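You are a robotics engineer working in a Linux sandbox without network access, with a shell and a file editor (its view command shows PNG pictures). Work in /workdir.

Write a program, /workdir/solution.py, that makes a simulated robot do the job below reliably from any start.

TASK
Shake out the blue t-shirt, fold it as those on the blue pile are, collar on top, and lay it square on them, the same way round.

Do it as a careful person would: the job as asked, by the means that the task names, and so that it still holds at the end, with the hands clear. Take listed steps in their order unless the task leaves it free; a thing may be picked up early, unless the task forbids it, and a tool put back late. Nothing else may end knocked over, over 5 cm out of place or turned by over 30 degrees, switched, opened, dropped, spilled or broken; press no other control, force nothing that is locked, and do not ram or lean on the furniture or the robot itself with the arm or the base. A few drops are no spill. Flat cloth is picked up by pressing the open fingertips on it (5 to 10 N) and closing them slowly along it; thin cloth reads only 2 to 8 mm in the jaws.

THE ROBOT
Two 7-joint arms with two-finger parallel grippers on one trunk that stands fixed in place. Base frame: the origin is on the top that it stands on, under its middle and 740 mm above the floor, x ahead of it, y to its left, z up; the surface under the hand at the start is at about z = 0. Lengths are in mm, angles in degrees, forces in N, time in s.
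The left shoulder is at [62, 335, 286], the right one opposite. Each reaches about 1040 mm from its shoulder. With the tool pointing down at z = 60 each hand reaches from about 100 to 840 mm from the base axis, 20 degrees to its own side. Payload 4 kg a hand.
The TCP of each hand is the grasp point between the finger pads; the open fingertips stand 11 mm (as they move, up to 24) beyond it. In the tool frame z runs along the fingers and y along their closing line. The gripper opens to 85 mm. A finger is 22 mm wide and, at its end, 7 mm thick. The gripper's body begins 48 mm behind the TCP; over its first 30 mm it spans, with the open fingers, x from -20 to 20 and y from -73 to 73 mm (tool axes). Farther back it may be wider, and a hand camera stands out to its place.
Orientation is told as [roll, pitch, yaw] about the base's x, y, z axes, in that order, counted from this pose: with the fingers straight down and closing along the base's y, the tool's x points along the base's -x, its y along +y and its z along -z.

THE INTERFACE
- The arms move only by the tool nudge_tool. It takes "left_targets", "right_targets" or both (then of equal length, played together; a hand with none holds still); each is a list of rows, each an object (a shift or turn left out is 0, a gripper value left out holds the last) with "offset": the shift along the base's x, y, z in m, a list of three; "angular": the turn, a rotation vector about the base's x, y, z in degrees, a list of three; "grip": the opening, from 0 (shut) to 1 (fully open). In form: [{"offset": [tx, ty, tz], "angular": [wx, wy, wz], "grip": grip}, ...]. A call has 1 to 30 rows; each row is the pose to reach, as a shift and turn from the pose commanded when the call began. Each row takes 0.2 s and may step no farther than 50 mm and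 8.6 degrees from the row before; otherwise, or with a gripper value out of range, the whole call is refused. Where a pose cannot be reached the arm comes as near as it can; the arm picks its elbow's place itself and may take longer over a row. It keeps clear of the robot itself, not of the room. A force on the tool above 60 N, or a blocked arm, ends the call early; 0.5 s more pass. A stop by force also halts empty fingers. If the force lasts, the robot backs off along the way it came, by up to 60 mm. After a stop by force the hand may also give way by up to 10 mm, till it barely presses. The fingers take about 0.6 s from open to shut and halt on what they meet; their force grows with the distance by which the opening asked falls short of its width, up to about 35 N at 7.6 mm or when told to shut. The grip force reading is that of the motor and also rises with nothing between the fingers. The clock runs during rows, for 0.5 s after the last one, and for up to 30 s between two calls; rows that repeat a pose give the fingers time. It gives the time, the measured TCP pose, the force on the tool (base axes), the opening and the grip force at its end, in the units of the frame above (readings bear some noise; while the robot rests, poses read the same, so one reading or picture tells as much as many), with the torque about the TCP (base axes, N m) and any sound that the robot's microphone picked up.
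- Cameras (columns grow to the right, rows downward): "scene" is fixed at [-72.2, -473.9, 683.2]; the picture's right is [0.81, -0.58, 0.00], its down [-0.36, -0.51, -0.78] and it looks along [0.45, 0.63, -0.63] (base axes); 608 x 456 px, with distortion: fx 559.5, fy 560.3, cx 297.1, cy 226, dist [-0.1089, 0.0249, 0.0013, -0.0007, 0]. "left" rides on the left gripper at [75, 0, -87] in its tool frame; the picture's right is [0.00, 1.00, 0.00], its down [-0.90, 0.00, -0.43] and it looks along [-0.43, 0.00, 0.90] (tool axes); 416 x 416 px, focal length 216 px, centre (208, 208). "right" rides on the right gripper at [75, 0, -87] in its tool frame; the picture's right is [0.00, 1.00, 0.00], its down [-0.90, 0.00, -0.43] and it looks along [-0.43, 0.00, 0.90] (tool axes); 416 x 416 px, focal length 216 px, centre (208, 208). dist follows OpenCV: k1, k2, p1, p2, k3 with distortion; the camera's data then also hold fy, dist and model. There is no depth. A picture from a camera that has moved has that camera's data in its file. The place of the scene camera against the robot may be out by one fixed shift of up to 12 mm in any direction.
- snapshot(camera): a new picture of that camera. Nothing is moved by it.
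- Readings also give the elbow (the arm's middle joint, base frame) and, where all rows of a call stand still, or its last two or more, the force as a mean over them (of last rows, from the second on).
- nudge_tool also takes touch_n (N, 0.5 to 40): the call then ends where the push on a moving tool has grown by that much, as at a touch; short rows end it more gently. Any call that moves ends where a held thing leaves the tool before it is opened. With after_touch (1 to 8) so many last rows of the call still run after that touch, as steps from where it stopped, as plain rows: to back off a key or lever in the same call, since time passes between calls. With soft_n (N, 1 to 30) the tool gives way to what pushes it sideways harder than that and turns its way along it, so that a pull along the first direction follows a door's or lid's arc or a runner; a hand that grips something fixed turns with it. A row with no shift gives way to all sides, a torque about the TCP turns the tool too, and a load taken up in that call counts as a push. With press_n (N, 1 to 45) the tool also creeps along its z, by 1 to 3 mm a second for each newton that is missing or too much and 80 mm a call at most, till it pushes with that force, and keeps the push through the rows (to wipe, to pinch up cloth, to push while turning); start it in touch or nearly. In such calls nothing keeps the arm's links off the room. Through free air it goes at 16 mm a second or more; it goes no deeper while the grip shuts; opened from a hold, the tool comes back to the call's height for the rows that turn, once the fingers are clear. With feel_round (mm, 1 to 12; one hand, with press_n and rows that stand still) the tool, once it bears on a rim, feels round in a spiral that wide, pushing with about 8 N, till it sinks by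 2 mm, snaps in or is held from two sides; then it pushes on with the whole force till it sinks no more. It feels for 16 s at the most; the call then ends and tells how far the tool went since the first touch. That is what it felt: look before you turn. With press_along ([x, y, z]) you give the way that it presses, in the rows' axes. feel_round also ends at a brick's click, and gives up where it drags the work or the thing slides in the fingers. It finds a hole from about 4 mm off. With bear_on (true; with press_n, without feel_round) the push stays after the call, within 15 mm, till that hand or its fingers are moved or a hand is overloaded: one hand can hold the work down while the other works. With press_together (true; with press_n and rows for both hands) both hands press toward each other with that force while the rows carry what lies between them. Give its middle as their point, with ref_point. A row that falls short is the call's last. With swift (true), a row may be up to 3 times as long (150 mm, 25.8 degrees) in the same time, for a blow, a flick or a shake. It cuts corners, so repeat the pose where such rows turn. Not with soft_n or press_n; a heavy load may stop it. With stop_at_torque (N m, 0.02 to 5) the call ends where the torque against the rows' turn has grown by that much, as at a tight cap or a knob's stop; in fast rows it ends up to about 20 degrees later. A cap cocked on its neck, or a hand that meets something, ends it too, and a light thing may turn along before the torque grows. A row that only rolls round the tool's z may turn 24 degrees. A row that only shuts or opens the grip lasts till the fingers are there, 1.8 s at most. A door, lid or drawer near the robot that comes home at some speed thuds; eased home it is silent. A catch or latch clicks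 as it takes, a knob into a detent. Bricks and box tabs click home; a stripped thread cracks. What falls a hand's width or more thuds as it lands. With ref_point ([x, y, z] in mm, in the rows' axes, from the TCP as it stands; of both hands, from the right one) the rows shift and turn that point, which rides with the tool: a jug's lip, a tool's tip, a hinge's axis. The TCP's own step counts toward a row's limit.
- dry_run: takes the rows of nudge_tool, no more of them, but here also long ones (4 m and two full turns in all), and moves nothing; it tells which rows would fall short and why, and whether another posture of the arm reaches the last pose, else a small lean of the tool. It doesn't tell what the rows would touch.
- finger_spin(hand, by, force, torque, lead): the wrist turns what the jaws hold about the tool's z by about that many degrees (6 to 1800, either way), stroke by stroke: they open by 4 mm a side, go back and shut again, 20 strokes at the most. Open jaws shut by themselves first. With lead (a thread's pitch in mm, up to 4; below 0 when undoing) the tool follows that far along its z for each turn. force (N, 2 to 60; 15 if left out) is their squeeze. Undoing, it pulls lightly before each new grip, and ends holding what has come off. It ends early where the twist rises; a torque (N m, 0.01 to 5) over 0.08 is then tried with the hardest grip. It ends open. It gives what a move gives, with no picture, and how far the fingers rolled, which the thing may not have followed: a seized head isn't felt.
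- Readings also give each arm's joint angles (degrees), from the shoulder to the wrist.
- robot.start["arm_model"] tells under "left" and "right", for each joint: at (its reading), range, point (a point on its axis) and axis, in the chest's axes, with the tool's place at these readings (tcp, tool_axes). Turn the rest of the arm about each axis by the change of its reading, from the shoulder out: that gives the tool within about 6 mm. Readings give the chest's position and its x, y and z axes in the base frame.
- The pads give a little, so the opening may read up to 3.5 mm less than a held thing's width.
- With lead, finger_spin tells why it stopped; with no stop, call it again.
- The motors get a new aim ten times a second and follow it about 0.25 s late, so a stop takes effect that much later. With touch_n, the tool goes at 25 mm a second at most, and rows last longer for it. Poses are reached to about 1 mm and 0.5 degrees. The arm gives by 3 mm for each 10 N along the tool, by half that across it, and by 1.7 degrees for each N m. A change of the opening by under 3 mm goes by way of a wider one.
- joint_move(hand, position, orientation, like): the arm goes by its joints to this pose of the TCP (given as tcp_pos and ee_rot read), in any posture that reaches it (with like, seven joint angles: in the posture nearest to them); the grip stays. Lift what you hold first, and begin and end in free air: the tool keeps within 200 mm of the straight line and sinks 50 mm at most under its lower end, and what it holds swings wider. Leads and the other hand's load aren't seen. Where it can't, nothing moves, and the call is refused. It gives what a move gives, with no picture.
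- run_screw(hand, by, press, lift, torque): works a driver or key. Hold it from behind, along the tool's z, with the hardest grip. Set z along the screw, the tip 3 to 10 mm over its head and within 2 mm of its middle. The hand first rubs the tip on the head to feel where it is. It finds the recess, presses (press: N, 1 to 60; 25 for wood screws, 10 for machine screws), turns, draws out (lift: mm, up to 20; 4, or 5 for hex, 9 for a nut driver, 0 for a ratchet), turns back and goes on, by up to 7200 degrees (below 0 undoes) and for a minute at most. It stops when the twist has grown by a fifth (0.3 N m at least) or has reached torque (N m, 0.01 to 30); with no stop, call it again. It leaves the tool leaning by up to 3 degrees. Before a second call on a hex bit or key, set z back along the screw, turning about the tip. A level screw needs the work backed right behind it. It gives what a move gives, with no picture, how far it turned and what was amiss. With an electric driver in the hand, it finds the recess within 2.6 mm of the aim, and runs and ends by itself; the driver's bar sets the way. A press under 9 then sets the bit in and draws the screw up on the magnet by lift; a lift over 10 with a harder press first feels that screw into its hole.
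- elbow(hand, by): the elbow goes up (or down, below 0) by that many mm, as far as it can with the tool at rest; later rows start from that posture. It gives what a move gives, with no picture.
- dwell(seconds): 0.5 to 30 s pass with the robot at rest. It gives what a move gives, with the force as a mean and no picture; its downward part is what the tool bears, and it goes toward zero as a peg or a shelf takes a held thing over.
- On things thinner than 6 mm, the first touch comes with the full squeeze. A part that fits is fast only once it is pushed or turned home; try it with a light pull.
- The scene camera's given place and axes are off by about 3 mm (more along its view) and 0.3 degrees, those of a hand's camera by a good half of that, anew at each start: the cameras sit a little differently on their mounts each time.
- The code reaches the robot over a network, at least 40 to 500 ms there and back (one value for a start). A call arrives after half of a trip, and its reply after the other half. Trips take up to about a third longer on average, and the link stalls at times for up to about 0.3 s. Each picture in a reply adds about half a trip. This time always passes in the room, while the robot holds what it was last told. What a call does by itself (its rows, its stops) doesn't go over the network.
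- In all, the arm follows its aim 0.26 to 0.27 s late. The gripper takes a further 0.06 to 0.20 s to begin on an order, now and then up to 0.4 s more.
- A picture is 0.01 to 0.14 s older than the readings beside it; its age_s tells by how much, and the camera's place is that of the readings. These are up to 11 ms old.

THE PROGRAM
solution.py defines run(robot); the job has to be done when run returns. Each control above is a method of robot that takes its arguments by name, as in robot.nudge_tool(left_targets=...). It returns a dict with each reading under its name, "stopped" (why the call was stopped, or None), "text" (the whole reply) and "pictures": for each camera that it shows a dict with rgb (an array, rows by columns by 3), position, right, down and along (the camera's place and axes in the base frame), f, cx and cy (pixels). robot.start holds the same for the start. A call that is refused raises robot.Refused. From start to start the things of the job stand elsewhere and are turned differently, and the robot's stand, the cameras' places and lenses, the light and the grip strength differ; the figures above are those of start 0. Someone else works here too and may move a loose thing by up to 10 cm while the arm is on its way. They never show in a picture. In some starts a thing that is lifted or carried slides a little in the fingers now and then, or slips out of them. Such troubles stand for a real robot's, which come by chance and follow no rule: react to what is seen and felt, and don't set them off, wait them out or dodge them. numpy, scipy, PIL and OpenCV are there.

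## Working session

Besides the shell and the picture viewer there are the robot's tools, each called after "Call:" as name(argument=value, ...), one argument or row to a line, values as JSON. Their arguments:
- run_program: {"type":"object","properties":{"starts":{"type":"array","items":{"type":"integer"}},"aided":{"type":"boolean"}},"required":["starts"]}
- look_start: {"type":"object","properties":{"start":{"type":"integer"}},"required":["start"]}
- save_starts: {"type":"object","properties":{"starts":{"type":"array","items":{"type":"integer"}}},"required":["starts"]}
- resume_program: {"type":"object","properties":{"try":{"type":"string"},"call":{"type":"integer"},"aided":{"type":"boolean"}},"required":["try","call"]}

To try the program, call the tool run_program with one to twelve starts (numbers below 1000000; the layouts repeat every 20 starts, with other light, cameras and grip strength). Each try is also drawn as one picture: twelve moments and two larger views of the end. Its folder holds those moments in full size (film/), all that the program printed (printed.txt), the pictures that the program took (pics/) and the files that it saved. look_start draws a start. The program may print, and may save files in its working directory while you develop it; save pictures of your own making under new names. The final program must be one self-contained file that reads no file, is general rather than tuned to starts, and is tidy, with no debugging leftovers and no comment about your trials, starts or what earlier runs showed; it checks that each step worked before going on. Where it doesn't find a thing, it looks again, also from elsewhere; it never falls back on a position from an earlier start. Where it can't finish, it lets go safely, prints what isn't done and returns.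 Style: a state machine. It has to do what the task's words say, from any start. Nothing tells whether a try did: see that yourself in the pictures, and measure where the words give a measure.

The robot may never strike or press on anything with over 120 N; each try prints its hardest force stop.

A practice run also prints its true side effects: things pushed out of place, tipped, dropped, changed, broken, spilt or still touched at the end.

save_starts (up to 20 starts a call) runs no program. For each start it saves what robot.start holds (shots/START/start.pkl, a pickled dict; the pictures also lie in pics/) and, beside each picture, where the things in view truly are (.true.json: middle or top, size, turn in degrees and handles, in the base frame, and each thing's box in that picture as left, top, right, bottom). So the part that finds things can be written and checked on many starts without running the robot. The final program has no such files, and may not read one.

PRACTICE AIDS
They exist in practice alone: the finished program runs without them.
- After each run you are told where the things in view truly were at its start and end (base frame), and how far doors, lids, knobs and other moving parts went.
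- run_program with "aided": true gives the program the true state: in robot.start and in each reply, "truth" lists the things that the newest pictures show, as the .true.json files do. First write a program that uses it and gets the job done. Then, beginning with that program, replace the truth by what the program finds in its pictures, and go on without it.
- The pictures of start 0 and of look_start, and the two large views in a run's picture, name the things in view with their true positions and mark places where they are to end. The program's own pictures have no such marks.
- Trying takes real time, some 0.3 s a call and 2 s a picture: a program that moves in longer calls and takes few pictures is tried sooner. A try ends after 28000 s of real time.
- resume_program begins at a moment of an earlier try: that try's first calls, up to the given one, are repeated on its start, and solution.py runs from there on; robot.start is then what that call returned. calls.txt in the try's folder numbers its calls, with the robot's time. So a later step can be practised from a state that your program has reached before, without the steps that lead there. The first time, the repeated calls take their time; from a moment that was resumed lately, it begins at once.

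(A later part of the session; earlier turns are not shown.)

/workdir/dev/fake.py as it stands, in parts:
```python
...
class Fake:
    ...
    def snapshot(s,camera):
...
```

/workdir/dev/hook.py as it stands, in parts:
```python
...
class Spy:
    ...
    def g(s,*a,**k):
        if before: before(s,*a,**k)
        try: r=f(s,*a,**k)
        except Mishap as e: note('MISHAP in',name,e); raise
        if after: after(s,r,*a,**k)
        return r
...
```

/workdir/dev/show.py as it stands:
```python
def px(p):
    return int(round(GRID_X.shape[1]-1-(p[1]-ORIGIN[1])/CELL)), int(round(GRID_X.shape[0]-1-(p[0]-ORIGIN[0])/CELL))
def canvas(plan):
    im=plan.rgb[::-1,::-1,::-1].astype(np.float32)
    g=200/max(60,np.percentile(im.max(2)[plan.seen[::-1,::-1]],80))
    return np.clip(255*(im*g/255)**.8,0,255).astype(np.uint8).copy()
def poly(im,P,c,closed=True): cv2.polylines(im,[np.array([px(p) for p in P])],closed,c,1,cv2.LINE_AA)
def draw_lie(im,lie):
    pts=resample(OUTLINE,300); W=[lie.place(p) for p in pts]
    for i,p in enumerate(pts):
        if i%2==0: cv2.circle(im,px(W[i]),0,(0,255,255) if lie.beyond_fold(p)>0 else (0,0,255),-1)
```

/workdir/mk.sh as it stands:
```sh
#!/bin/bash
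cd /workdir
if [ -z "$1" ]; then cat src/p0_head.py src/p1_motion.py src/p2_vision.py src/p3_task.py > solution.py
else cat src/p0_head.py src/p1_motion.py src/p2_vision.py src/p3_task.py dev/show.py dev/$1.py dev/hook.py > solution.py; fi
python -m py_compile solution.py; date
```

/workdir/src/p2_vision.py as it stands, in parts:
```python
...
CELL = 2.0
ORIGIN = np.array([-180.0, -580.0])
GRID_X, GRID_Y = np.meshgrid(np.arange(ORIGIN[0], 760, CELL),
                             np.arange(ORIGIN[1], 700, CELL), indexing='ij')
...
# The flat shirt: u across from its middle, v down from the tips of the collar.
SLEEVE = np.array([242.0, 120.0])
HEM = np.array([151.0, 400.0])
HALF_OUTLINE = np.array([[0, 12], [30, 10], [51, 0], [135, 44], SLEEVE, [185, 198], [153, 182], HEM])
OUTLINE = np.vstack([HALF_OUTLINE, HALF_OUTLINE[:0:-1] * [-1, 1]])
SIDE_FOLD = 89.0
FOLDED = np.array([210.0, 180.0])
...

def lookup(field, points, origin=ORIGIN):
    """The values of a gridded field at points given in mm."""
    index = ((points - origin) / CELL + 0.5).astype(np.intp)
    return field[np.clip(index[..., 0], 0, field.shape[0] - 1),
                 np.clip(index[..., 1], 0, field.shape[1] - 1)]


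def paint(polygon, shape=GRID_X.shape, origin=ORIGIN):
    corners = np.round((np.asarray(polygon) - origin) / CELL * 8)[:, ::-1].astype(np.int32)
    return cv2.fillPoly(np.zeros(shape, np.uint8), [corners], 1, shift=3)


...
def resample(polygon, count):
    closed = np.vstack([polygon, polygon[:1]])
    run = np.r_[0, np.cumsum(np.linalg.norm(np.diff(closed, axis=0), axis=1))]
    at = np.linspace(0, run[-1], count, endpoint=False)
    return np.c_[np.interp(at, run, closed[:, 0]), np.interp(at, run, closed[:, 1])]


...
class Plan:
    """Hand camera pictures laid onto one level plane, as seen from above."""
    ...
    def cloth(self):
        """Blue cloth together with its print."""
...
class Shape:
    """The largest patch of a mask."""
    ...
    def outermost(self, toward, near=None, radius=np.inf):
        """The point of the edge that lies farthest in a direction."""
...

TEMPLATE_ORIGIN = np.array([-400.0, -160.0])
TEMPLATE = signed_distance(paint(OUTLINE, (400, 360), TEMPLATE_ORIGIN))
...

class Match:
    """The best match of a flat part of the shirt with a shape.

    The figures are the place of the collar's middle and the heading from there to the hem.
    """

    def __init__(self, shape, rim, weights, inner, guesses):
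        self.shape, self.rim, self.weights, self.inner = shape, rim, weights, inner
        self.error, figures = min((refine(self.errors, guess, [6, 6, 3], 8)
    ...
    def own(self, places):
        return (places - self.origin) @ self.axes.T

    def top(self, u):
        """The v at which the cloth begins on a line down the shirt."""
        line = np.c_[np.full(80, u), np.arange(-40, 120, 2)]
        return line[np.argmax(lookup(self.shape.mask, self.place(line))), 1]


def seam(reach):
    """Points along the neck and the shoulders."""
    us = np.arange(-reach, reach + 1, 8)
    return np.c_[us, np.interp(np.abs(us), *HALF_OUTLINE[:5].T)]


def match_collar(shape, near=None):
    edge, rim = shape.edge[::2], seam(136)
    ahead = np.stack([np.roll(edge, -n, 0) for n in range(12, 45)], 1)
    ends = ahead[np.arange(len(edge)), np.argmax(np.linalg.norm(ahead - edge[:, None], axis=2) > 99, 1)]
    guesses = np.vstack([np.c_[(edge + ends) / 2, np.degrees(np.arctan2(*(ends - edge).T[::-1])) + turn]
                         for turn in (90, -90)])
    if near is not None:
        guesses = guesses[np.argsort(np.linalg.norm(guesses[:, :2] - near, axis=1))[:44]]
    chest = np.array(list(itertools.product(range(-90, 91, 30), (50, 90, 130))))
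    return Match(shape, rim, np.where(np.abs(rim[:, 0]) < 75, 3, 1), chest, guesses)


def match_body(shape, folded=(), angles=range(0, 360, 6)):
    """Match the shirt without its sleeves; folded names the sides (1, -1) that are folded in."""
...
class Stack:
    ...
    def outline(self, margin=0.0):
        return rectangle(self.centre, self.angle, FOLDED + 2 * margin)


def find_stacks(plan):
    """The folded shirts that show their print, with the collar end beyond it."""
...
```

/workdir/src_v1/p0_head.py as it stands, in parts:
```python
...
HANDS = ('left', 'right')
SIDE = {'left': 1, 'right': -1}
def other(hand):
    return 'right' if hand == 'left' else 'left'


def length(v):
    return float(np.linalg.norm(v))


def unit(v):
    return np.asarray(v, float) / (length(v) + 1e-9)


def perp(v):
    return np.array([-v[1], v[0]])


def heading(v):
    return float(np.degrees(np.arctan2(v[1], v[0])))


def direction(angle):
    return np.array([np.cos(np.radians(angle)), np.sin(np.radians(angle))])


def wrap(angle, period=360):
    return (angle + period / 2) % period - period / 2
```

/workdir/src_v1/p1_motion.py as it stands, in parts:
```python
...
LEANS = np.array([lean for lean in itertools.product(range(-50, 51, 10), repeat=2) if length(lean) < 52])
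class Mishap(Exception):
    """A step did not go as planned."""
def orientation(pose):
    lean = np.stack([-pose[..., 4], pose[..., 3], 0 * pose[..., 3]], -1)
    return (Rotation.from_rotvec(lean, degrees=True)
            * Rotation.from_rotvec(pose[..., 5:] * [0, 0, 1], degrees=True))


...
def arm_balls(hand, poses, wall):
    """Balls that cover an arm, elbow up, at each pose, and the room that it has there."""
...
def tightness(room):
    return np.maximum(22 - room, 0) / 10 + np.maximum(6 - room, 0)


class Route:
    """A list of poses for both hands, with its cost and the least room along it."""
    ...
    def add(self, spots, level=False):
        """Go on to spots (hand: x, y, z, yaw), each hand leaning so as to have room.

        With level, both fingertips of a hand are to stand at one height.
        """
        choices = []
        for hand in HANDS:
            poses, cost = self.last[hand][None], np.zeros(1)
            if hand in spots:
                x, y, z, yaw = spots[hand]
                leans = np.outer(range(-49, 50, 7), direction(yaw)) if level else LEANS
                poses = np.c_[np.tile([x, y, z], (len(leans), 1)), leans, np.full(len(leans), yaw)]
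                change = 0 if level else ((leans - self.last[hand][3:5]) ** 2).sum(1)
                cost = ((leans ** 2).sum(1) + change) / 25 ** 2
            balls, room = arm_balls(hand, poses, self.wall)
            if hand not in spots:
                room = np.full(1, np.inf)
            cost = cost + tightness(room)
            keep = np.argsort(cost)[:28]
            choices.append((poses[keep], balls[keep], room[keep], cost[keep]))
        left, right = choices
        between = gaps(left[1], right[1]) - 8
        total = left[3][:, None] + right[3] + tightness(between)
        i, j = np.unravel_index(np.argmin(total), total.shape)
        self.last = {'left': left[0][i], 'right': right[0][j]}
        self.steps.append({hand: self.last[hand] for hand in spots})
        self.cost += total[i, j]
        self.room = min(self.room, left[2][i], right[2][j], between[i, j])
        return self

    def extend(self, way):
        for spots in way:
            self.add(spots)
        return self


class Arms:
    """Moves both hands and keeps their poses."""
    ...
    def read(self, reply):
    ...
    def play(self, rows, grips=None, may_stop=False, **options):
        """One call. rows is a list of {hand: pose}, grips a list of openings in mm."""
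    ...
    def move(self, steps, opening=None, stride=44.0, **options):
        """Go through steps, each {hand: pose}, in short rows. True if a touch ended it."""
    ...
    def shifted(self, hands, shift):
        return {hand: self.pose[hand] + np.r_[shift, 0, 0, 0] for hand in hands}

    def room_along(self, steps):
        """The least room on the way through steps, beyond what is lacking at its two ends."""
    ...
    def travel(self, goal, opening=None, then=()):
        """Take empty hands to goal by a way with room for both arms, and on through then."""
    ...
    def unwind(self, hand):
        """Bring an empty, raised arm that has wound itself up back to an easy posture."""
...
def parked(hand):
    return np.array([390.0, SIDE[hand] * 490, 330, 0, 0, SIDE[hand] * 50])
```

View /tmp/a.jpg

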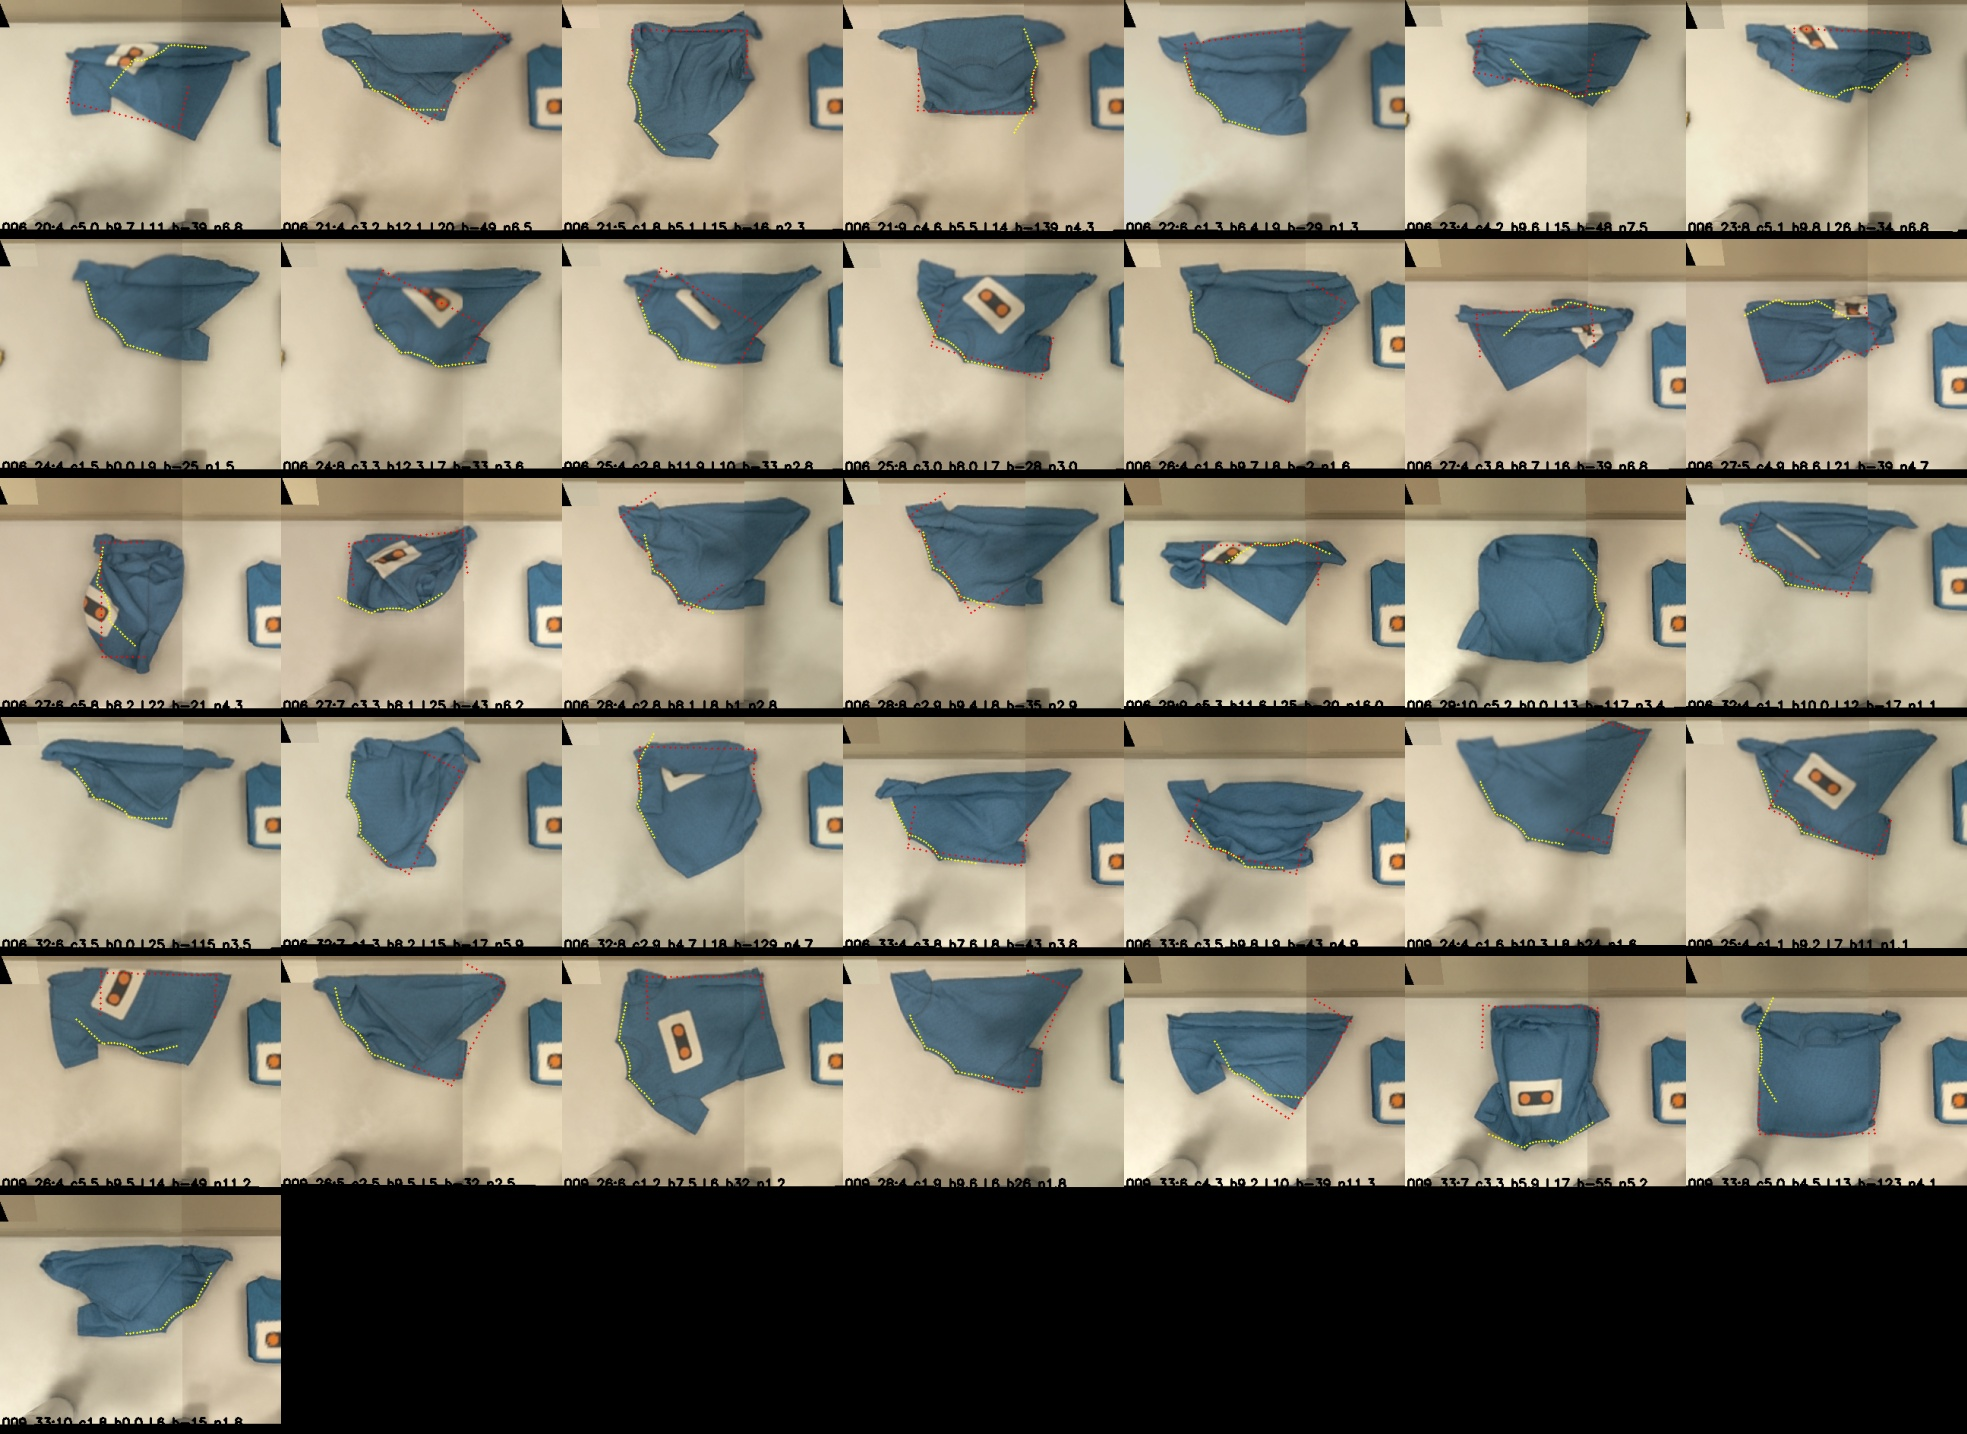

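```bash
cd /workdir && cp -r src src_v2 && python - <<'EOF'
import re
p=open('src/p2_vision.py').read()
a=p.index('TEMPLATE_ORIGIN = '); b=p.index('class Match:')
p=p[:a]+p[b:]
p=p.replace('''def lookup(field, points, origin=ORIGIN):
    """The values of a gridded field at points given in mm."""
    index = ((points - origin) / CELL + 0.5).astype(np.intp)''','''def lookup(field, points):
    """The values of a gridded field at points given in mm."""
    index = ((points - ORIGIN) / CELL + 0.5).astype(np.intp)''')
p=p.replace('''def paint(polygon, shape=GRID_X.shape, origin=ORIGIN):
    corners = np.round((np.asarray(polygon) - origin) / CELL * 8)[:, ::-1].astype(np.int32)
    return cv2.fillPoly(np.zeros(shape, np.uint8), [corners], 1, shift=3)''','''def paint(polygon):
    corners = np.round((np.asarray(polygon) - ORIGIN) / CELL * 8)[:, ::-1].astype(np.int32)
    return cv2.fillPoly(np.zeros(GRID_X.shape, np.uint8), [corners], 1, shift=3)''')
p=p.replace('''SLEEVE = np.array([242.0, 120.0])
HEM = np.array([151.0, 400.0])
HALF_OUTLINE = np.array([[0, 12], [30, 10], [51, 0], [135, 44], SLEEVE, [185, 198], [153, 182], HEM])
OUTLINE = np.vstack([HALF_OUTLINE, HALF_OUTLINE[:0:-1] * [-1, 1]])
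''','''TOP_EDGE = np.array([[0, 12], [30, 10], [51, 0], [135, 44], [242, 120]])
HEM = np.array([151.0, 400.0])
PRINT = np.array(list(itertools.product(range(-60, 61, 10), range(120, 191, 10))))
''')
p=p.replace('HALF_OUTLINE[:5].T','TOP_EDGE.T')
p=p.replace('def match_collar(shape, near=None):','def match_collar(shape):')
p=p.replace('''    if near is not None:
        guesses = guesses[np.argsort(np.linalg.norm(guesses[:, :2] - near, axis=1))[:44]]
''','')
open('src/p2_vision.py','w').write(p)
p=open('src/p1_motion.py').read()
p=p.replace('''        """Go on to spots (hand: x, y, z, yaw), each hand leaning so as to have room.

        With level, both fingertips of a hand are to stand at one height.
        """''','''        """Go on to spots, each hand leaning so as to have room.

        A spot is x, y, z, yaw and, if it has one, the lean that is wished for. With level,
        a hand departs from that lean only about the line along which its fingers close.
        """''')
p=p.replace('''                x, y, z, yaw = spots[hand]
                leans = np.outer(range(-49, 50, 7), direction(yaw)) if level else LEANS
''','''                x, y, z, yaw, *wish = spots[hand]
                wish = np.array(wish or (0, 0))
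                leans = wish + np.outer(range(-49, 50, 7), direction(yaw)) if level else LEANS
''')
p=p.replace("cost = ((leans ** 2).sum(1) + change) / 25 ** 2","cost = (((leans - wish) ** 2).sum(1) + change) / 25 ** 2")
open('src/p1_motion.py','w').write(p)
EOF
cat > src/p3_task.py <<'EOF'
# ---------------------------------------------------------------- planning

PILE_TOP = 42.0
SHOULDER = 120.0        # from the shirt's middle to where a shoulder is held
HALF_FOLD = 208.0       # from the collar to the fold across
BITE = 26.0             # from the cloth's edge to the inner finger
TIP_BITE = 18.0         # from a corner of the cloth to the middle of the fingers
JAWS = 30.0             # the opening with which a pinch begins
DRAG = 40.0             # how far the free end is drawn over the table in laying out
FOLD_LEAN = 40.0
COLLAR_OVER = True
X_AXIS, Y_AXIS = np.eye(2)


class Grip:
    """A pinch: the spot where the fingers meet and the line along which they close.

    With sweep, closing points out over an edge: the inner finger keeps its place and the outer
    one, set lower by tilt, sweeps the edge to it.
    """

    def __init__(self, spot, closing, sweep=False, height=4.0, jaws=JAWS, tilt=0.0):
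        self.spot, self.closing, self.height, self.jaws = spot, unit(closing), height, jaws
        self.start = spot + self.closing * (jaws / 2 if sweep else 7)
        self.lean = tilt * self.closing

    def yaws(self, hand, wall, play):
        """The yaws at which a hand has room for this pinch, the easiest first, with their costs."""
        found = []
        for offset, turns in itertools.product(play, range(-2, 3)):
            yaw = wrap(heading(self.closing) - 90, 180) + offset + 180 * turns
            if -90 < SIDE[hand] * yaw < 300:
                poses = np.array([[*self.start, self.height, *(self.lean + lean * direction(yaw)), yaw]
                                  for lean in range(-49, 50, 7)])
                room = arm_balls(hand, poses, wall)[1]
                cost = tightness(room) + (poses[:, 3:5] ** 2).sum(1) / 25 ** 2
                if room.max() > 2:
                    found.append((cost.min() + abs(offset) / 12 + abs(SIDE[hand] * yaw - 50) / 200, yaw))
        return sorted(found)[:3]


class Hold:
    """A planned pinch of one hand or both, and the way on from it."""

    def __init__(self, grips, route):
        self.grips, self.cost = grips, route.cost
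        self.down, self.onward = route.steps[0], route.steps[1:]
        self.yaws = {hand: pose[5] for hand, pose in self.down.items()}


def line_heading(spots):
    """The heading from the right hand's spot to the left hand's."""
    return 90 + wrap(heading(spots['left'] - spots['right']) - 90)


def pair(middle, angle, width, height, yaws, lean=(0, 0)):
    """Spots of both hands on a line through middle that heads from the right hand to the left."""
    return {hand: (*(middle + direction(angle) * SIDE[hand] * width / 2), height, yaws[hand], *lean)
            for hand in HANDS}


def lift_way(spots, yaws, end):
    """The way from two pinched spots up to the spots in end."""
    def figures(places, height, turns):
        return np.r_[(places['left'] + places['right']) / 2, line_heading(places),
                     length(places['left'] - places['right']), [turns[hand] for hand in HANDS], height]
    first = figures(spots, 130, yaws) - [0, 0, 0, 10, 0, 0, 0]
    last = figures({h: np.array(end[h][:2]) for h in HANDS}, end['left'][2], {h: end[h][3] for h in HANDS})
    steps = [first + (last - first) * np.r_[[part] * 6, min(1, 1.4 * part)] for part in np.linspace(0, 1, 5)]
    return [pair(k[:2], k[2], k[3], k[6], dict(zip(HANDS, k[4:6]))) for k in steps]


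def fold_way(grips, yaws, point, outward, height):
    """The way that turns the pinched spots over the line through point, square to outward."""
    way = []
    for slope in (25, 55, 90, 125, 155, 180):
        (run, rise), part = direction(slope), slope / 180
        spots = {}
        for hand, grip in grips.items():
            radius = (grip.spot - point) @ outward
            spots[hand] = (*(grip.spot - outward * (radius * (1 - run) - 8 * part)),
                           0.85 * radius * rise + 6 + (height - 6) * part, yaws[hand], *(-outward * FOLD_LEAN * part))
        way.append(spots)
    return way


class Lay:
    """How cloth that hangs from both hands is drawn out on the table.

    Its free end comes to lie at tail, after it was drawn on by drag; the hands go toward ahead,
    with angle as the heading from the right one to the left.
    """
    CURVE = ((1.04, 0, 0), (0.97, 0.1, 0.1), (0.9, 0.25, 0.2), (0.79, 0.41, 0.3), (0.53, 0.72, 0.4),
             (0.26, 0.91, 0.5), (0.09, 0.985, 0.65), (0.03, 1, 1))

    def __init__(self, tail, ahead, angle, hanging, drag):
        self.tail, self.ahead, self.angle, self.hanging, self.drag = tail, ahead, angle, hanging, drag

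    def way(self, width, yaws):
        return [pair(self.tail + self.ahead * (run * self.hanging + (part - 1) * self.drag), self.angle, width,
                     rise * self.hanging, yaws) for rise, run, part in self.CURVE]


class EndHold:
    """Both hands at the hem or at the shoulders, to lift the shirt and lay it out anew."""

    def __init__(self, end, grips, width, lay, middle):
        self.end, self.grips, self.width, self.lay, self.middle = end, grips, width, lay, middle
        self.spots = {hand: grip.spot for hand, grip in grips.items()}

    def turned(self, yaws):
        return {hand: yaws[hand] + self.lay.angle - line_heading(self.spots) for hand in HANDS}

    def hang(self, width, yaws):
        return pair(self.middle, self.lay.angle, width, self.lay.hanging + 50, self.turned(yaws))

    def lift(self, yaws):
        width = min(self.width, length(self.spots['left'] - self.spots['right'])) - 10
        return lift_way(self.spots, yaws, self.hang(width, yaws))

    def draw(self, width, yaws):
        return self.lay.way(width, self.turned(yaws))

    def whole_way(self, _, yaws):
        return self.lift(yaws) + self.draw(self.width, yaws)


class Hands:
    """What the hands do to cloth."""

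    def __init__(self, robot):
        self.arms = Arms(robot)
        self.holder = None

    def plan(self, choices, onward=None, play=()):
        """The easiest of the choices, each {hand: Grip}; onward(grips, yaws) gives the way on.

        Where there is no room for any, the fingers may close askew by one of the angles in play.
        """
        wall = self.arms.wall
        start = {hand: self.arms.pose[hand] if hand == self.holder else parked(hand) for hand in HANDS}
        for offsets in ((0,), (0, *play)):
            begun = []
            for grips in choices:
                for picks in itertools.product(*(grip.yaws(hand, wall, offsets) for hand, grip in grips.items())):
                    yaws = {hand: yaw for hand, (_, yaw) in zip(grips, picks)}
                    route = Route(start, wall).add(
                        {hand: (*g.start, g.height, yaws[hand], *g.lean) for hand, g in grips.items()}, level=True)
                    route.cost += sum(cost for cost, _ in picks)
                    begun.append((route, grips, yaws))
            holds = []
            for route, grips, yaws in sorted(begun, key=lambda b: b[0].cost):
                for spots in onward(grips, yaws) if onward else ():
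                    if route.room >= 0:
                        route.add(spots)
                if route.room >= 0:
                    holds.append(Hold(grips, route))
                if len(holds) == 3:
                    break
            if holds:
                return min(holds, key=lambda hold: hold.cost)
        return None

    def pinch(self, hold):
        """Press the open fingertips on the cloth and close them slowly along it."""
        arms, grips = self.arms, hold.grips
        jaws = max(grip.jaws for grip in grips.values())
        above, near = ({hand: pose + [0, 0, up, 0, 0, 0] for hand, pose in hold.down.items()} for up in (110, 5))
        idle = {hand: parked(hand) for hand in HANDS if hand not in grips and hand != self.holder}
        arms.travel({**above, **idle}, jaws, [near])
        shut = np.r_[0, 0, 0, np.linspace(0, 1, 7), 1]
        sweep = {hand: np.r_[grip.spot - grip.start + 0.6 * perp(grip.closing), 0, 0, 0, 0]
                 for hand, grip in grips.items()}
        arms.play([{hand: arms.pose[hand] + part * sweep[hand] for hand in grips} for part in shut],
                  jaws * (1 - shut), press_n=6, press_along=[0, 0, -1])
        self.check_hold(grips)

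    def check_hold(self, hands=HANDS):
        for hand in hands:
            if not self.arms.holds(hand):
                raise Mishap(f'the {hand} hand has no cloth')

    def follow(self, way, **options):
        route = Route(self.arms.pose, self.arms.wall).extend(way)
        if route.room < -12:
            raise Mishap('the arms have no room for the move')
        return self.arms.move(route.steps, **options)

    def shake(self, hands):
        self.arms.play([self.arms.shifted(hands, [0, 0, -85 * part]) for part in (1, 0, 1, 0, 0)], swift=True)
        self.check_hold(hands)

    def stretch(self, spots):
        """Move the hands apart toward spots till the cloth is taut, and give their distance then."""
        self.follow([spots], stride=15, touch_n=2.2, may_stop=True)
        self.check_hold()
        return length(self.arms.pose['left'][:3] - self.arms.pose['right'][:3])

    def stroke_out(self, hands, ahead):
        """Open, and stroke the pinched edge out ahead on the way up."""
        arms = self.arms
        stroke = ((5, 0), (10, 0), (15, 0), (15, 0), (15, 0), (27, 1), (39, 3), (41, 18), (25, 55), (10, 92), (0, 130))
        for scale in (1, 0.5, 0):
            rows = [arms.shifted(hands, np.r_[ahead * on * scale, up]) for on, up in stroke]
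            if arms.room_along(rows[7::3]) > 0:
                break
        arms.play(rows, np.minimum(np.arange(1, 12) * JAWS / 3 + 3, JAWS))

    def slip_out(self):
        """Open both hands a little and draw them back along their fingers, then up."""
        arms = self.arms
        backs = {hand: orientation(arms.pose[hand]).apply([0, 0, 1]) for hand in HANDS}
        path = ((0, 0), (0, 0), (0, 0), (0, 0), (8, 0), (20, 0), (34, 2), (40, 25), (40, 60), (40, 100))
        for scale in (1, 0.5, 0):
            rows = [{hand: arms.pose[hand] + np.r_[backs[hand] * back * [scale, scale, 1] + [0, 0, up], 0, 0, 0]
                     for hand in HANDS} for back, up in path]
            if arms.room_along(rows[6::3]) > 0:
                break
        arms.play(rows, [12, 18, 20, 20, 20, 22, 26, JAWS, JAWS, JAWS])

    def release(self, hands):
        """Lower what the hands may hold, open them and lift them clear, as far as that can be done."""
        arms = self.arms
        for hand in hands:
            height = arms.pose[hand][2]
            low = min(height, 100) if arms.holds(hand) and not self.holder else height
            for level, opening in ((low, None), (low, 45), (max(low, 140), 45)):
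                try:
                    arms.move([arms.shifted([hand], [0, 0, level - arms.pose[hand][2]])], opening)
                except (Mishap, arms.robot.Refused):
                    pass


# ---------------------------------------------------------------- the job

MOST_ROUNDS = 30
MOST_PLACINGS = 3


class Job:
    """A state machine: each state does one step, checks it and returns the next state."""

    def __init__(self, robot):
        self.robot = robot
        self.hands = Hands(robot)
        self.arms = self.hands.arms
        self.pile = self.table = self.shape = self.body = None
        self.hold = self.end_hold = None
        self.last = None            # how the shirt was last laid down
        self.folded = []            # the sides that are folded in
        self.rounds = self.retries = self.drags = self.misses = self.flat_lays = self.placings = 0
        self.undone = 'the shirt is not folded and not on the pile'

    def run(self):
        state = self.prepare
        while state:
            try:
                state = state()
            except (Mishap, self.robot.Refused) as trouble:
                print(f'{state.__name__}: {trouble}')
                state = self.recover
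        print(f'Not done: {self.undone}.' if self.undone else 'The folded shirt lies square on the pile.')

    # -------- looking

    def pictures(self, hands, shift):
        poses = {hand: np.array([295.0 + shift[0], SIDE[hand] * 175 + shift[1], 455, 0, 0, 0]) for hand in hands}
        self.arms.travel(poses, 85)
        pictures = [self.robot.snapshot(camera=hand)['pictures'][hand] for hand in hands]
        for hand in hands:
            self.arms.unwind(hand)
        return pictures

    def beside_pile(self):
        return Shape(self.table.cloth() & (1 - paint(self.pile.outline(24))))

    def look(self, hands=HANDS, shift=(0, 0)):
        """Find the wall, the pile and the shirt from above. True if the shirt is seen beside the pile."""
        pictures = self.pictures(hands, shift)
        self.table, top = Plan(pictures, 3), Plan(pictures, PILE_TOP - 3)
        if np.isinf(self.arms.wall):
            self.arms.wall = self.table.wall() or np.inf
        stacks = find_stacks(top)
        if self.pile:
            stacks = [s for s in stacks if length(s.centre - self.pile.centre) < 125
                      and abs(wrap(s.angle - self.pile.angle)) < 35 and self.beside_pile().area > 20000]
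        if stacks:
            self.pile = min(stacks, key=lambda s: lookup(top.blue, resample(s.outline(22), 80)).mean())
        if not self.pile or np.isinf(self.arms.wall):
            return False
        self.shape = self.beside_pile()
        return self.shape.area > 11000

    def find_shirt(self):
        return any(self.look(shift=shift) for shift in ((0, 0), (-70, 120), (-40, -130), (60, 40)))

    def pile_edge(self):
        return max(self.pile.outline()[:, 1].max(), -230.0)

    def off_pile(self, spot):
        return cv2.pointPolygonTest(self.pile.outline().astype(np.float32), tuple(spot), True) < -36

    def face_up(self, match):
        places = match.place(PRINT)
        return lookup(self.shape.mask & (1 - self.table.blue), places).mean() > 0.35

    def hem_corner(self, body, sign):
        near = body.place(HEM * [sign, 1])
        return body.own(self.shape.outermost(unit(sign * body.across + body.down), near, 90))

    # -------- choosing the next step

    def prepare(self):
        for hand in HANDS:
            self.arms.unwind(hand)
        return self.survey

    def survey(self):
        self.rounds += 1
        if self.rounds > MOST_ROUNDS:
            return None
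        if self.find_shirt():
            self.retries = 0
            return self.choose
        if self.placings:
            return self.check
        self.undone = 'the shirt or the pile was not found'
        return None

    def choose(self):
        """Choose the step that brings the shirt nearer to lying flat, face down, its collar to the robot."""
        last, self.last, self.folded = self.last, None, []
        self.undone = 'the shirt is not folded and not on the pile'
        body = match_body(self.shape)
        if body.error < 9:
            self.misses = 0
            if self.ready_to_fold(body) and all(self.plan_side_fold(body, sign) for sign in (1, -1)):
                self.body = body
                return self.fold_side
            self.flat_lays += 1
            if self.flat_lays % 8 and self.plan_lay_out(body, ('hem', 'shoulders')[::-1 if last == 'hem' else 1]):
                return self.lay_out
        elif self.shape.area > 55000 and self.misses < 3:
            collar = match_collar(self.shape)
            self.misses += 1
            if collar.error < 3.6 and self.plan_lay_out(collar, ['shoulders']):
                return self.lay_out
        if last == 'spread' and self.misses < 3 and self.plan_next_corner():
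            self.hands.pinch(self.hold)
            return self.spread
        self.misses = 0
        return self.pick_up

    def ready_to_fold(self, body):
        """The demands on flatness ease with each further laying out."""
        spans = body.own(self.shape.edge)[:, 0]
        sleeves_out = min(spans.max(), -spans.min()) > 168 or self.flat_lays > 5
        return (not self.face_up(body) and abs(heading(body.down)) < 20 and sleeves_out
                and body.error < min(3.2 + 0.6 * self.flat_lays, 6.5))

    # -------- from a heap to a spread shirt

    def pick_up(self):
        """Pinch an outlying corner of the shirt with one hand."""
        shape = self.shape
        spots = [(place + TIP_BITE * inward, inward, angle / 30) for place, inward, angle in shape.corners()]
        spots += [(place + 30 * unit(shape.centre - place), shape.centre - place, 7) for place in resample(shape.edge, 10)]
        holds = [(self.hands.plan([{hand: Grip(spot, perp(inward), height=8, jaws=42)}], play=(-45, 45, 90)),
                  cost - length(spot - shape.centre) / 50 + (hand == 'right'))
                 for spot, inward, cost in spots if self.off_pile(spot) for hand in HANDS]
        holds = sorted(((hold.cost + cost, hold) for hold, cost in holds if hold), key=lambda h: h[0])
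        if not holds:
            self.undone = 'the shirt lies out of reach'
            return None
        hold = holds[int(self.rounds) // 3 % min(3, len(holds))][1]
        self.hands.pinch(hold)
        self.hands.holder, = hold.grips
        self.drags = 0
        return self.hang_and_drag

    def hang_and_drag(self):
        """Shake the shirt from one hand and draw it out on the table, so that its lowest point trails."""
        arms, hand = self.arms, self.hands.holder
        x, edge = arms.wall - 200, self.pile_edge()
        first, last = (edge + 70, edge + 560) if hand == 'left' else (edge + 530, edge + 60)
        start, yaw = arms.pose[hand], SIDE[hand] * 45
        clear = np.r_[np.clip(start[0], 190, x + 60), start[1], max(start[2], 170), start[5]]
        if length(arms.pose[other(hand)] - parked(other(hand))) > 20:
            arms.travel({other(hand): parked(other(hand))})
        self.hands.follow({hand: spot} for spot in np.linspace(clear, [x, first, 535, yaw], 4))
        self.hands.shake([hand])
        self.hands.follow({hand: spot} for spot in np.linspace([x, first, 480, yaw], [x, last, 16, yaw], 5))
        self.hands.check_hold([hand])
        self.drags += 1
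        return self.take_tail

    def take_tail(self):
        """Pinch the trailing tip with the free hand."""
        holder = self.hands.holder
        hand, held = other(holder), self.arms.pose[holder][:2]
        if not self.look([hand], (0, np.clip(held[1] + SIDE[hand] * 420, -200, 300) - SIDE[hand] * 175)):
            raise Mishap('the shirt is not in view')
        reach = np.linalg.norm(self.shape.edge - held, axis=1)
        far = self.shape.edge[np.argmax(reach)]
        tips = [c for c in self.shape.corners() if length(c[0] - held) > reach.max() - 45]
        tips = sorted(tips, key=lambda c: 0.5 * c[2] - length(c[0] - held)) + [(far, unit(held - far), 180)]
        grips = [Grip(place + (TIP_BITE + 5 * self.retries) * inward, perp(inward), height=5) for place, inward, _ in tips]
        holds = (self.hands.plan([{hand: grip}], play=(-30, 30, 90)) for grip in grips if self.off_pile(grip.spot))
        hold = next(filter(None, holds), None)
        if not hold:
            raise Mishap('the trailing tip is out of reach')
        self.hands.pinch(hold)
        if self.drags >= 4 or (self.drags >= 2 and reach.max() > 390):
            self.hands.holder = None
            return self.spread
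        self.hands.holder = hand
        self.hands.stroke_out([holder], np.zeros(2))
        return self.hang_and_drag

    def spread(self):
        """Stretch the shirt between two of its corners, shake it and lay it down."""
        arms, hands = self.arms, self.hands
        spots, yaws = ({hand: arms.pose[hand][part] for hand in HANDS} for part in (slice(2), 5))
        turn = 90 - line_heading(spots)
        turned = {hand: SIDE[hand] * np.clip(SIDE[hand] * (yaws[hand] + turn), 10, 200) for hand in HANDS}
        middle = np.array([arms.wall - 250, self.pile_edge() + 290])

        def hang(width):
            return pair(middle, 90, width, 430, turned)
        hands.follow(lift_way(spots, yaws, hang(max(length(spots['left'] - spots['right']) - 10, 210))))
        width = hands.stretch(hang(530)) - 14
        hands.follow([hang(width)])
        hands.shake(HANDS)
        hanging = 380 if width < 380 else 300
        tail = np.array([arms.wall - 65 - hanging, middle[1]])
        hands.follow(Lay(tail, X_AXIS, 90, hanging, np.clip(tail[0] - 130, -20, 50)).way(width, turned))
        hands.check_hold()
        hands.stroke_out(HANDS, 0.3 * X_AXIS)
        self.last = 'spread'
        return self.survey

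    def plan_next_corner(self):
        """Plan to hold the corner that hung lowest and the more pointed end of the edge that was held."""
        shape = self.shape
        corners = shape.corners(115)
        if not corners:
            return False
        place, inward, _ = min(corners, key=lambda c: c[0][0] + c[2] / 2)
        low = Grip(place + TIP_BITE * inward, perp(inward))
        tips = [(shape.outermost(sign * Y_AXIS), -sign * Y_AXIS) for sign in (1, -1)]
        for tip, inward in sorted(tips, key=lambda t: (np.linalg.norm(shape.edge - t[0], axis=1) < 110).sum()):
            end = Grip(tip + TIP_BITE * inward, perp(inward))
            if self.off_pile(end.spot) and end.spot[0] > low.spot[0] + 90:
                grips = dict(zip(HANDS, sorted((low, end), key=lambda grip: -grip.spot[1])))
                self.hold = self.hands.plan([grips], play=(-30, 30))
                if self.hold:
                    return True
        return False

    # -------- laying it out flat

    def bed(self):
        """Where the middle of the hem is to lie for folding."""
        return np.array([min(self.arms.wall - 45, 545.0), max(self.pile_edge() + 260, 30.0)])

    def end_holds(self, match, end, left_sign, sideways):
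        """The ways to lay the shirt out from one end; the left hand takes the side left_sign."""
        signs = {hand: left_sign * SIDE[hand] for hand in HANDS}
        if end == 'hem':
            width, hanging = 2 * HEM[0] - 28, HEM[1] - BITE + 4
            grips = {hand: Grip(match.place(self.hem_corner(match, sign) - [sign * 12, BITE - 3]), match.down, True)
                     for hand, sign in signs.items()}
        else:
            width, hanging = 2 * SHOULDER, HEM[1] - np.interp(SHOULDER, *TOP_EDGE.T) - BITE + 4
            grips = {hand: Grip(match.place([sign * SHOULDER, match.top(sign * SHOULDER) + BITE]), -match.down, True)
                     for hand, sign in signs.items()}
        wall, bed = self.arms.wall, self.bed()
        middle = np.array([wall - 210, bed[1]])
        if sideways:
            x, y = min(wall - 215, 370), self.pile_edge() + 65
            middle = np.array([x, y + HEM[1] / 2])
            lays = [Lay(np.array([x, y + HEM[1]]), -Y_AXIS, 180, hanging, DRAG), Lay(np.array([x, y]), Y_AXIS, 0, hanging, DRAG)]
        elif end == 'hem':
            tail = bed - [HEM[1], 0]
            lays = [Lay(tail, X_AXIS, 90, hanging, np.clip(tail[0] - 85, 0, DRAG))]
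        else:
            lays = [Lay(bed, -X_AXIS, 90, hanging, min(DRAG, wall - 25 - bed[0]))]
        if not all(self.off_pile(grip.spot) for grip in grips.values()):
            return []
        holds = [EndHold(end, grips, width, lay, middle) for lay in lays]
        return sorted((hold for hold in holds if abs(line_heading(hold.spots) - 90) < 115),
                      key=lambda hold: abs(line_heading(hold.spots) - hold.lay.angle))

    def plan_lay_out(self, match, ends):
        """Plan to lay the shirt face down. Where the hands would cross for that, it first turns by a quarter."""
        left_sign = -1 if self.face_up(match) else 1
        for sideways, end in itertools.product((False, True), ends):
            for self.end_hold in self.end_holds(match, end, -left_sign if sideways else left_sign, sideways):
                self.hold = self.hands.plan([self.end_hold.grips], self.end_hold.whole_way, (-25, 25))
                if self.hold:
                    return True
        return False

    def lay_out(self):
        """Lift the shirt by one end, stretch and shake it, and draw it out flat."""
        hands, plan, yaws = self.hands, self.end_hold, self.hold.yaws
        hands.pinch(self.hold)
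        hands.follow(plan.lift(yaws))
        width = hands.stretch(plan.hang(plan.width + 30, yaws)) - 12
        hands.follow([plan.hang(width, yaws)])
        hands.shake(HANDS)
        hands.follow(plan.draw(width, yaws), stride=35)
        hands.check_hold()
        hands.stroke_out(HANDS, plan.lay.ahead)
        self.last = plan.end
        return self.survey

    # -------- folding

    def fold(self, hold):
        if not hold:
            raise Mishap('the arms have no room for the fold')
        self.hands.pinch(hold)
        self.arms.move(hold.onward, stride=25)
        self.hands.check_hold()
        self.hands.slip_out()
        if not self.find_shirt():
            raise Mishap('the shirt is not in view')

    def plan_side_fold(self, body, sign):
        outward = sign * body.across
        tip = self.shape.outermost(unit(outward - 0.15 * body.down), body.place([sign * 200, 110]), 110)
        sleeve = Grip(tip - BITE * outward + 4 * body.down, outward, True)
        hem = Grip(body.place(self.hem_corner(body, sign) - [sign * (BITE - 5), 10]), outward, True)
        point = body.place([sign * SIDE_FOLD, 0])
        return self.hands.plan([{hand: sleeve, other(hand): hem} for hand in HANDS],
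                               lambda grips, yaws: fold_way(grips, yaws, point, outward, 20), (-25, 25))

    def fold_side(self):
        """Fold one side, with its sleeve, onto the back."""
        sign = -1 if self.folded else 1
        self.fold(self.plan_side_fold(self.body, sign))
        self.folded.append(sign)
        self.body = match_body(self.shape, self.folded, heading(self.body.down) + np.arange(-12, 13, 6))
        spans = self.body.own(self.shape.edge)[:, 0]
        if self.body.error > 8 or any((sign * spans).max() > SIDE_FOLD + 24 for sign in self.folded):
            print('The side fold is not neat.')
            return self.choose
        return self.fold_in_half if len(self.folded) == 2 else self.fold_side

    def corner_grips(self, outward, bite, **options):
        """Pinches by the two corners at one end of the folded shirt."""
        edge, across = self.shape.edge, perp(outward)
        across *= np.sign(across[1])
        near = edge[edge @ outward > (edge @ outward).max() - 70] @ across
        middle, half = (near.max() + near.min()) / 2, np.ptp(near) / 2
        sides = {hand: middle + SIDE[hand] * (half - 20) for hand in HANDS}
        end = np.mean([(edge[np.abs(edge @ across - side) < 8] @ outward).max() for side in sides.values()])
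        return {hand: Grip(side * across + (end - bite) * outward, outward, True, **options)
                for hand, side in sides.items()}

    def fold_in_half(self):
        outward = self.body.down * (-1 if COLLAR_OVER else 1)
        point = self.body.place([0, HALF_FOLD])
        self.fold(self.hands.plan([self.corner_grips(outward, 30, height=8, jaws=38, tilt=7)],
                                  lambda grips, yaws: fold_way(grips, yaws, point, outward, 28), (-25, 25)))
        angle = heading(-outward)
        angle += wrap(cv2.minAreaRect(self.shape.hull)[2] - angle, 90)
        self.open_end = direction(angle)
        size = np.ptp(self.shape.edge @ np.array([self.open_end, perp(self.open_end)]).T, axis=0)
        if np.abs(size - FOLDED).max() > 35:
            print('The fold across is not neat.')
            return self.choose
        return self.place

    # -------- onto the pile

    def place(self):
        """Carry the folded shirt by its fold, and draw it onto the pile from the collar's end."""
        pile, bite = self.pile, 34.0
        grips = self.corner_grips(-self.open_end, bite, height=16, jaws=48, tilt=7)
        spots = {hand: grip.spot for hand, grip in grips.items()}
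        width, hanging = length(spots['left'] - spots['right']), FOLDED[0] - bite
        ahead = -direction(pile.angle)
        tail = pile.centre - ahead * FOLDED[0] / 2

        def way(_, yaws):
            turned = {hand: yaws[hand] + wrap(pile.angle + 90 - line_heading(spots)) for hand in HANDS}
            lift = [{hand: (*(spots[hand] + self.open_end * on), up, yaws[hand]) for hand in HANDS}
                    for on, up in ((20, 90), (70, 190), (90, PILE_TOP + hanging + 40))]
            return lift + [pair(tail + ahead * on, pile.angle + 90, width, PILE_TOP + up, turned, ahead * lean)
                           for on, up, lean in ((-20, hanging + 40, 0), (-20, hanging - 22, 0), (25, hanging - 30, 0),
                                                (90, 115, 10), (hanging - 25, 55, 20), (hanging, 24, 30))]
        hold = self.hands.plan([grips], way, (-25, 25))
        if not hold:
            raise Mishap('the arms have no room to carry the shirt')
        self.hands.pinch(hold)
        self.placings += 1
        self.arms.move(hold.onward[:4], stride=30)
        self.hands.check_hold()
        self.arms.move(hold.onward[4:], stride=22)
        self.hands.slip_out()
        return self.check

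    def check(self):
        """See whether the shirt lies on the pile as it should."""
        pile = self.pile
        self.top = top = Plan(self.pictures(HANDS, (20, -120)), PILE_TOP + 16)
        stacks = [s for s in find_stacks(top) if length(s.centre - pile.centre) < 60]
        heap = Shape(top.cloth() & paint(pile.outline(90)))
        overhang = -min(cv2.pointPolygonTest(pile.outline().astype(np.float32), tuple(p), True) for p in heap.edge)
        if not stacks:
            self.undone = 'the shirt does not lie on the pile with its collar and print on top'
        elif length(stacks[0].centre - pile.centre) > 22 or abs(wrap(stacks[0].angle - pile.angle)) > 8 or overhang > 30:
            self.undone = 'the shirt does not lie square on the pile'
        else:
            self.undone = None
        return self.take_back if self.undone and self.placings < MOST_PLACINGS else None

    def take_back(self):
        """Lift the shirt off the pile, to fold it anew."""
        print(f'To be done again: {self.undone}.')
        spot = self.pile.centre - direction(self.pile.angle) * 40
        hold = self.hands.plan([{'right': Grip(spot, Y_AXIS, height=PILE_TOP + 25, jaws=50)}], play=(-45, 45, 90))
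        if not hold:
            return None
        self.hands.pinch(hold)
        self.hands.holder, self.drags = 'right', 0
        self.hands.follow([{'right': (*spot, 400, hold.yaws['right'])}])
        return self.hang_and_drag

    def recover(self):
        """Get the hands free and up again; one that still has a good hold of the shirt keeps it."""
        arms, hands = self.arms, self.hands
        self.last = None
        self.rounds += 0.5
        self.retries += 1
        holding = [hand for hand in HANDS if arms.holds(hand) and (hand == hands.holder or arms.pose[hand][2] > 120)]
        hands.holder = holding[0] if holding and self.retries < 3 else None
        hands.release([hand for hand in HANDS if hand != hands.holder])
        if hands.holder:
            self.drags = min(self.drags, 1)
            return self.hang_and_drag
        return self.survey


def run(robot):
    Job(robot).run()
EOF
./mk.sh
```

```text
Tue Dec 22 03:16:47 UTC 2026
```

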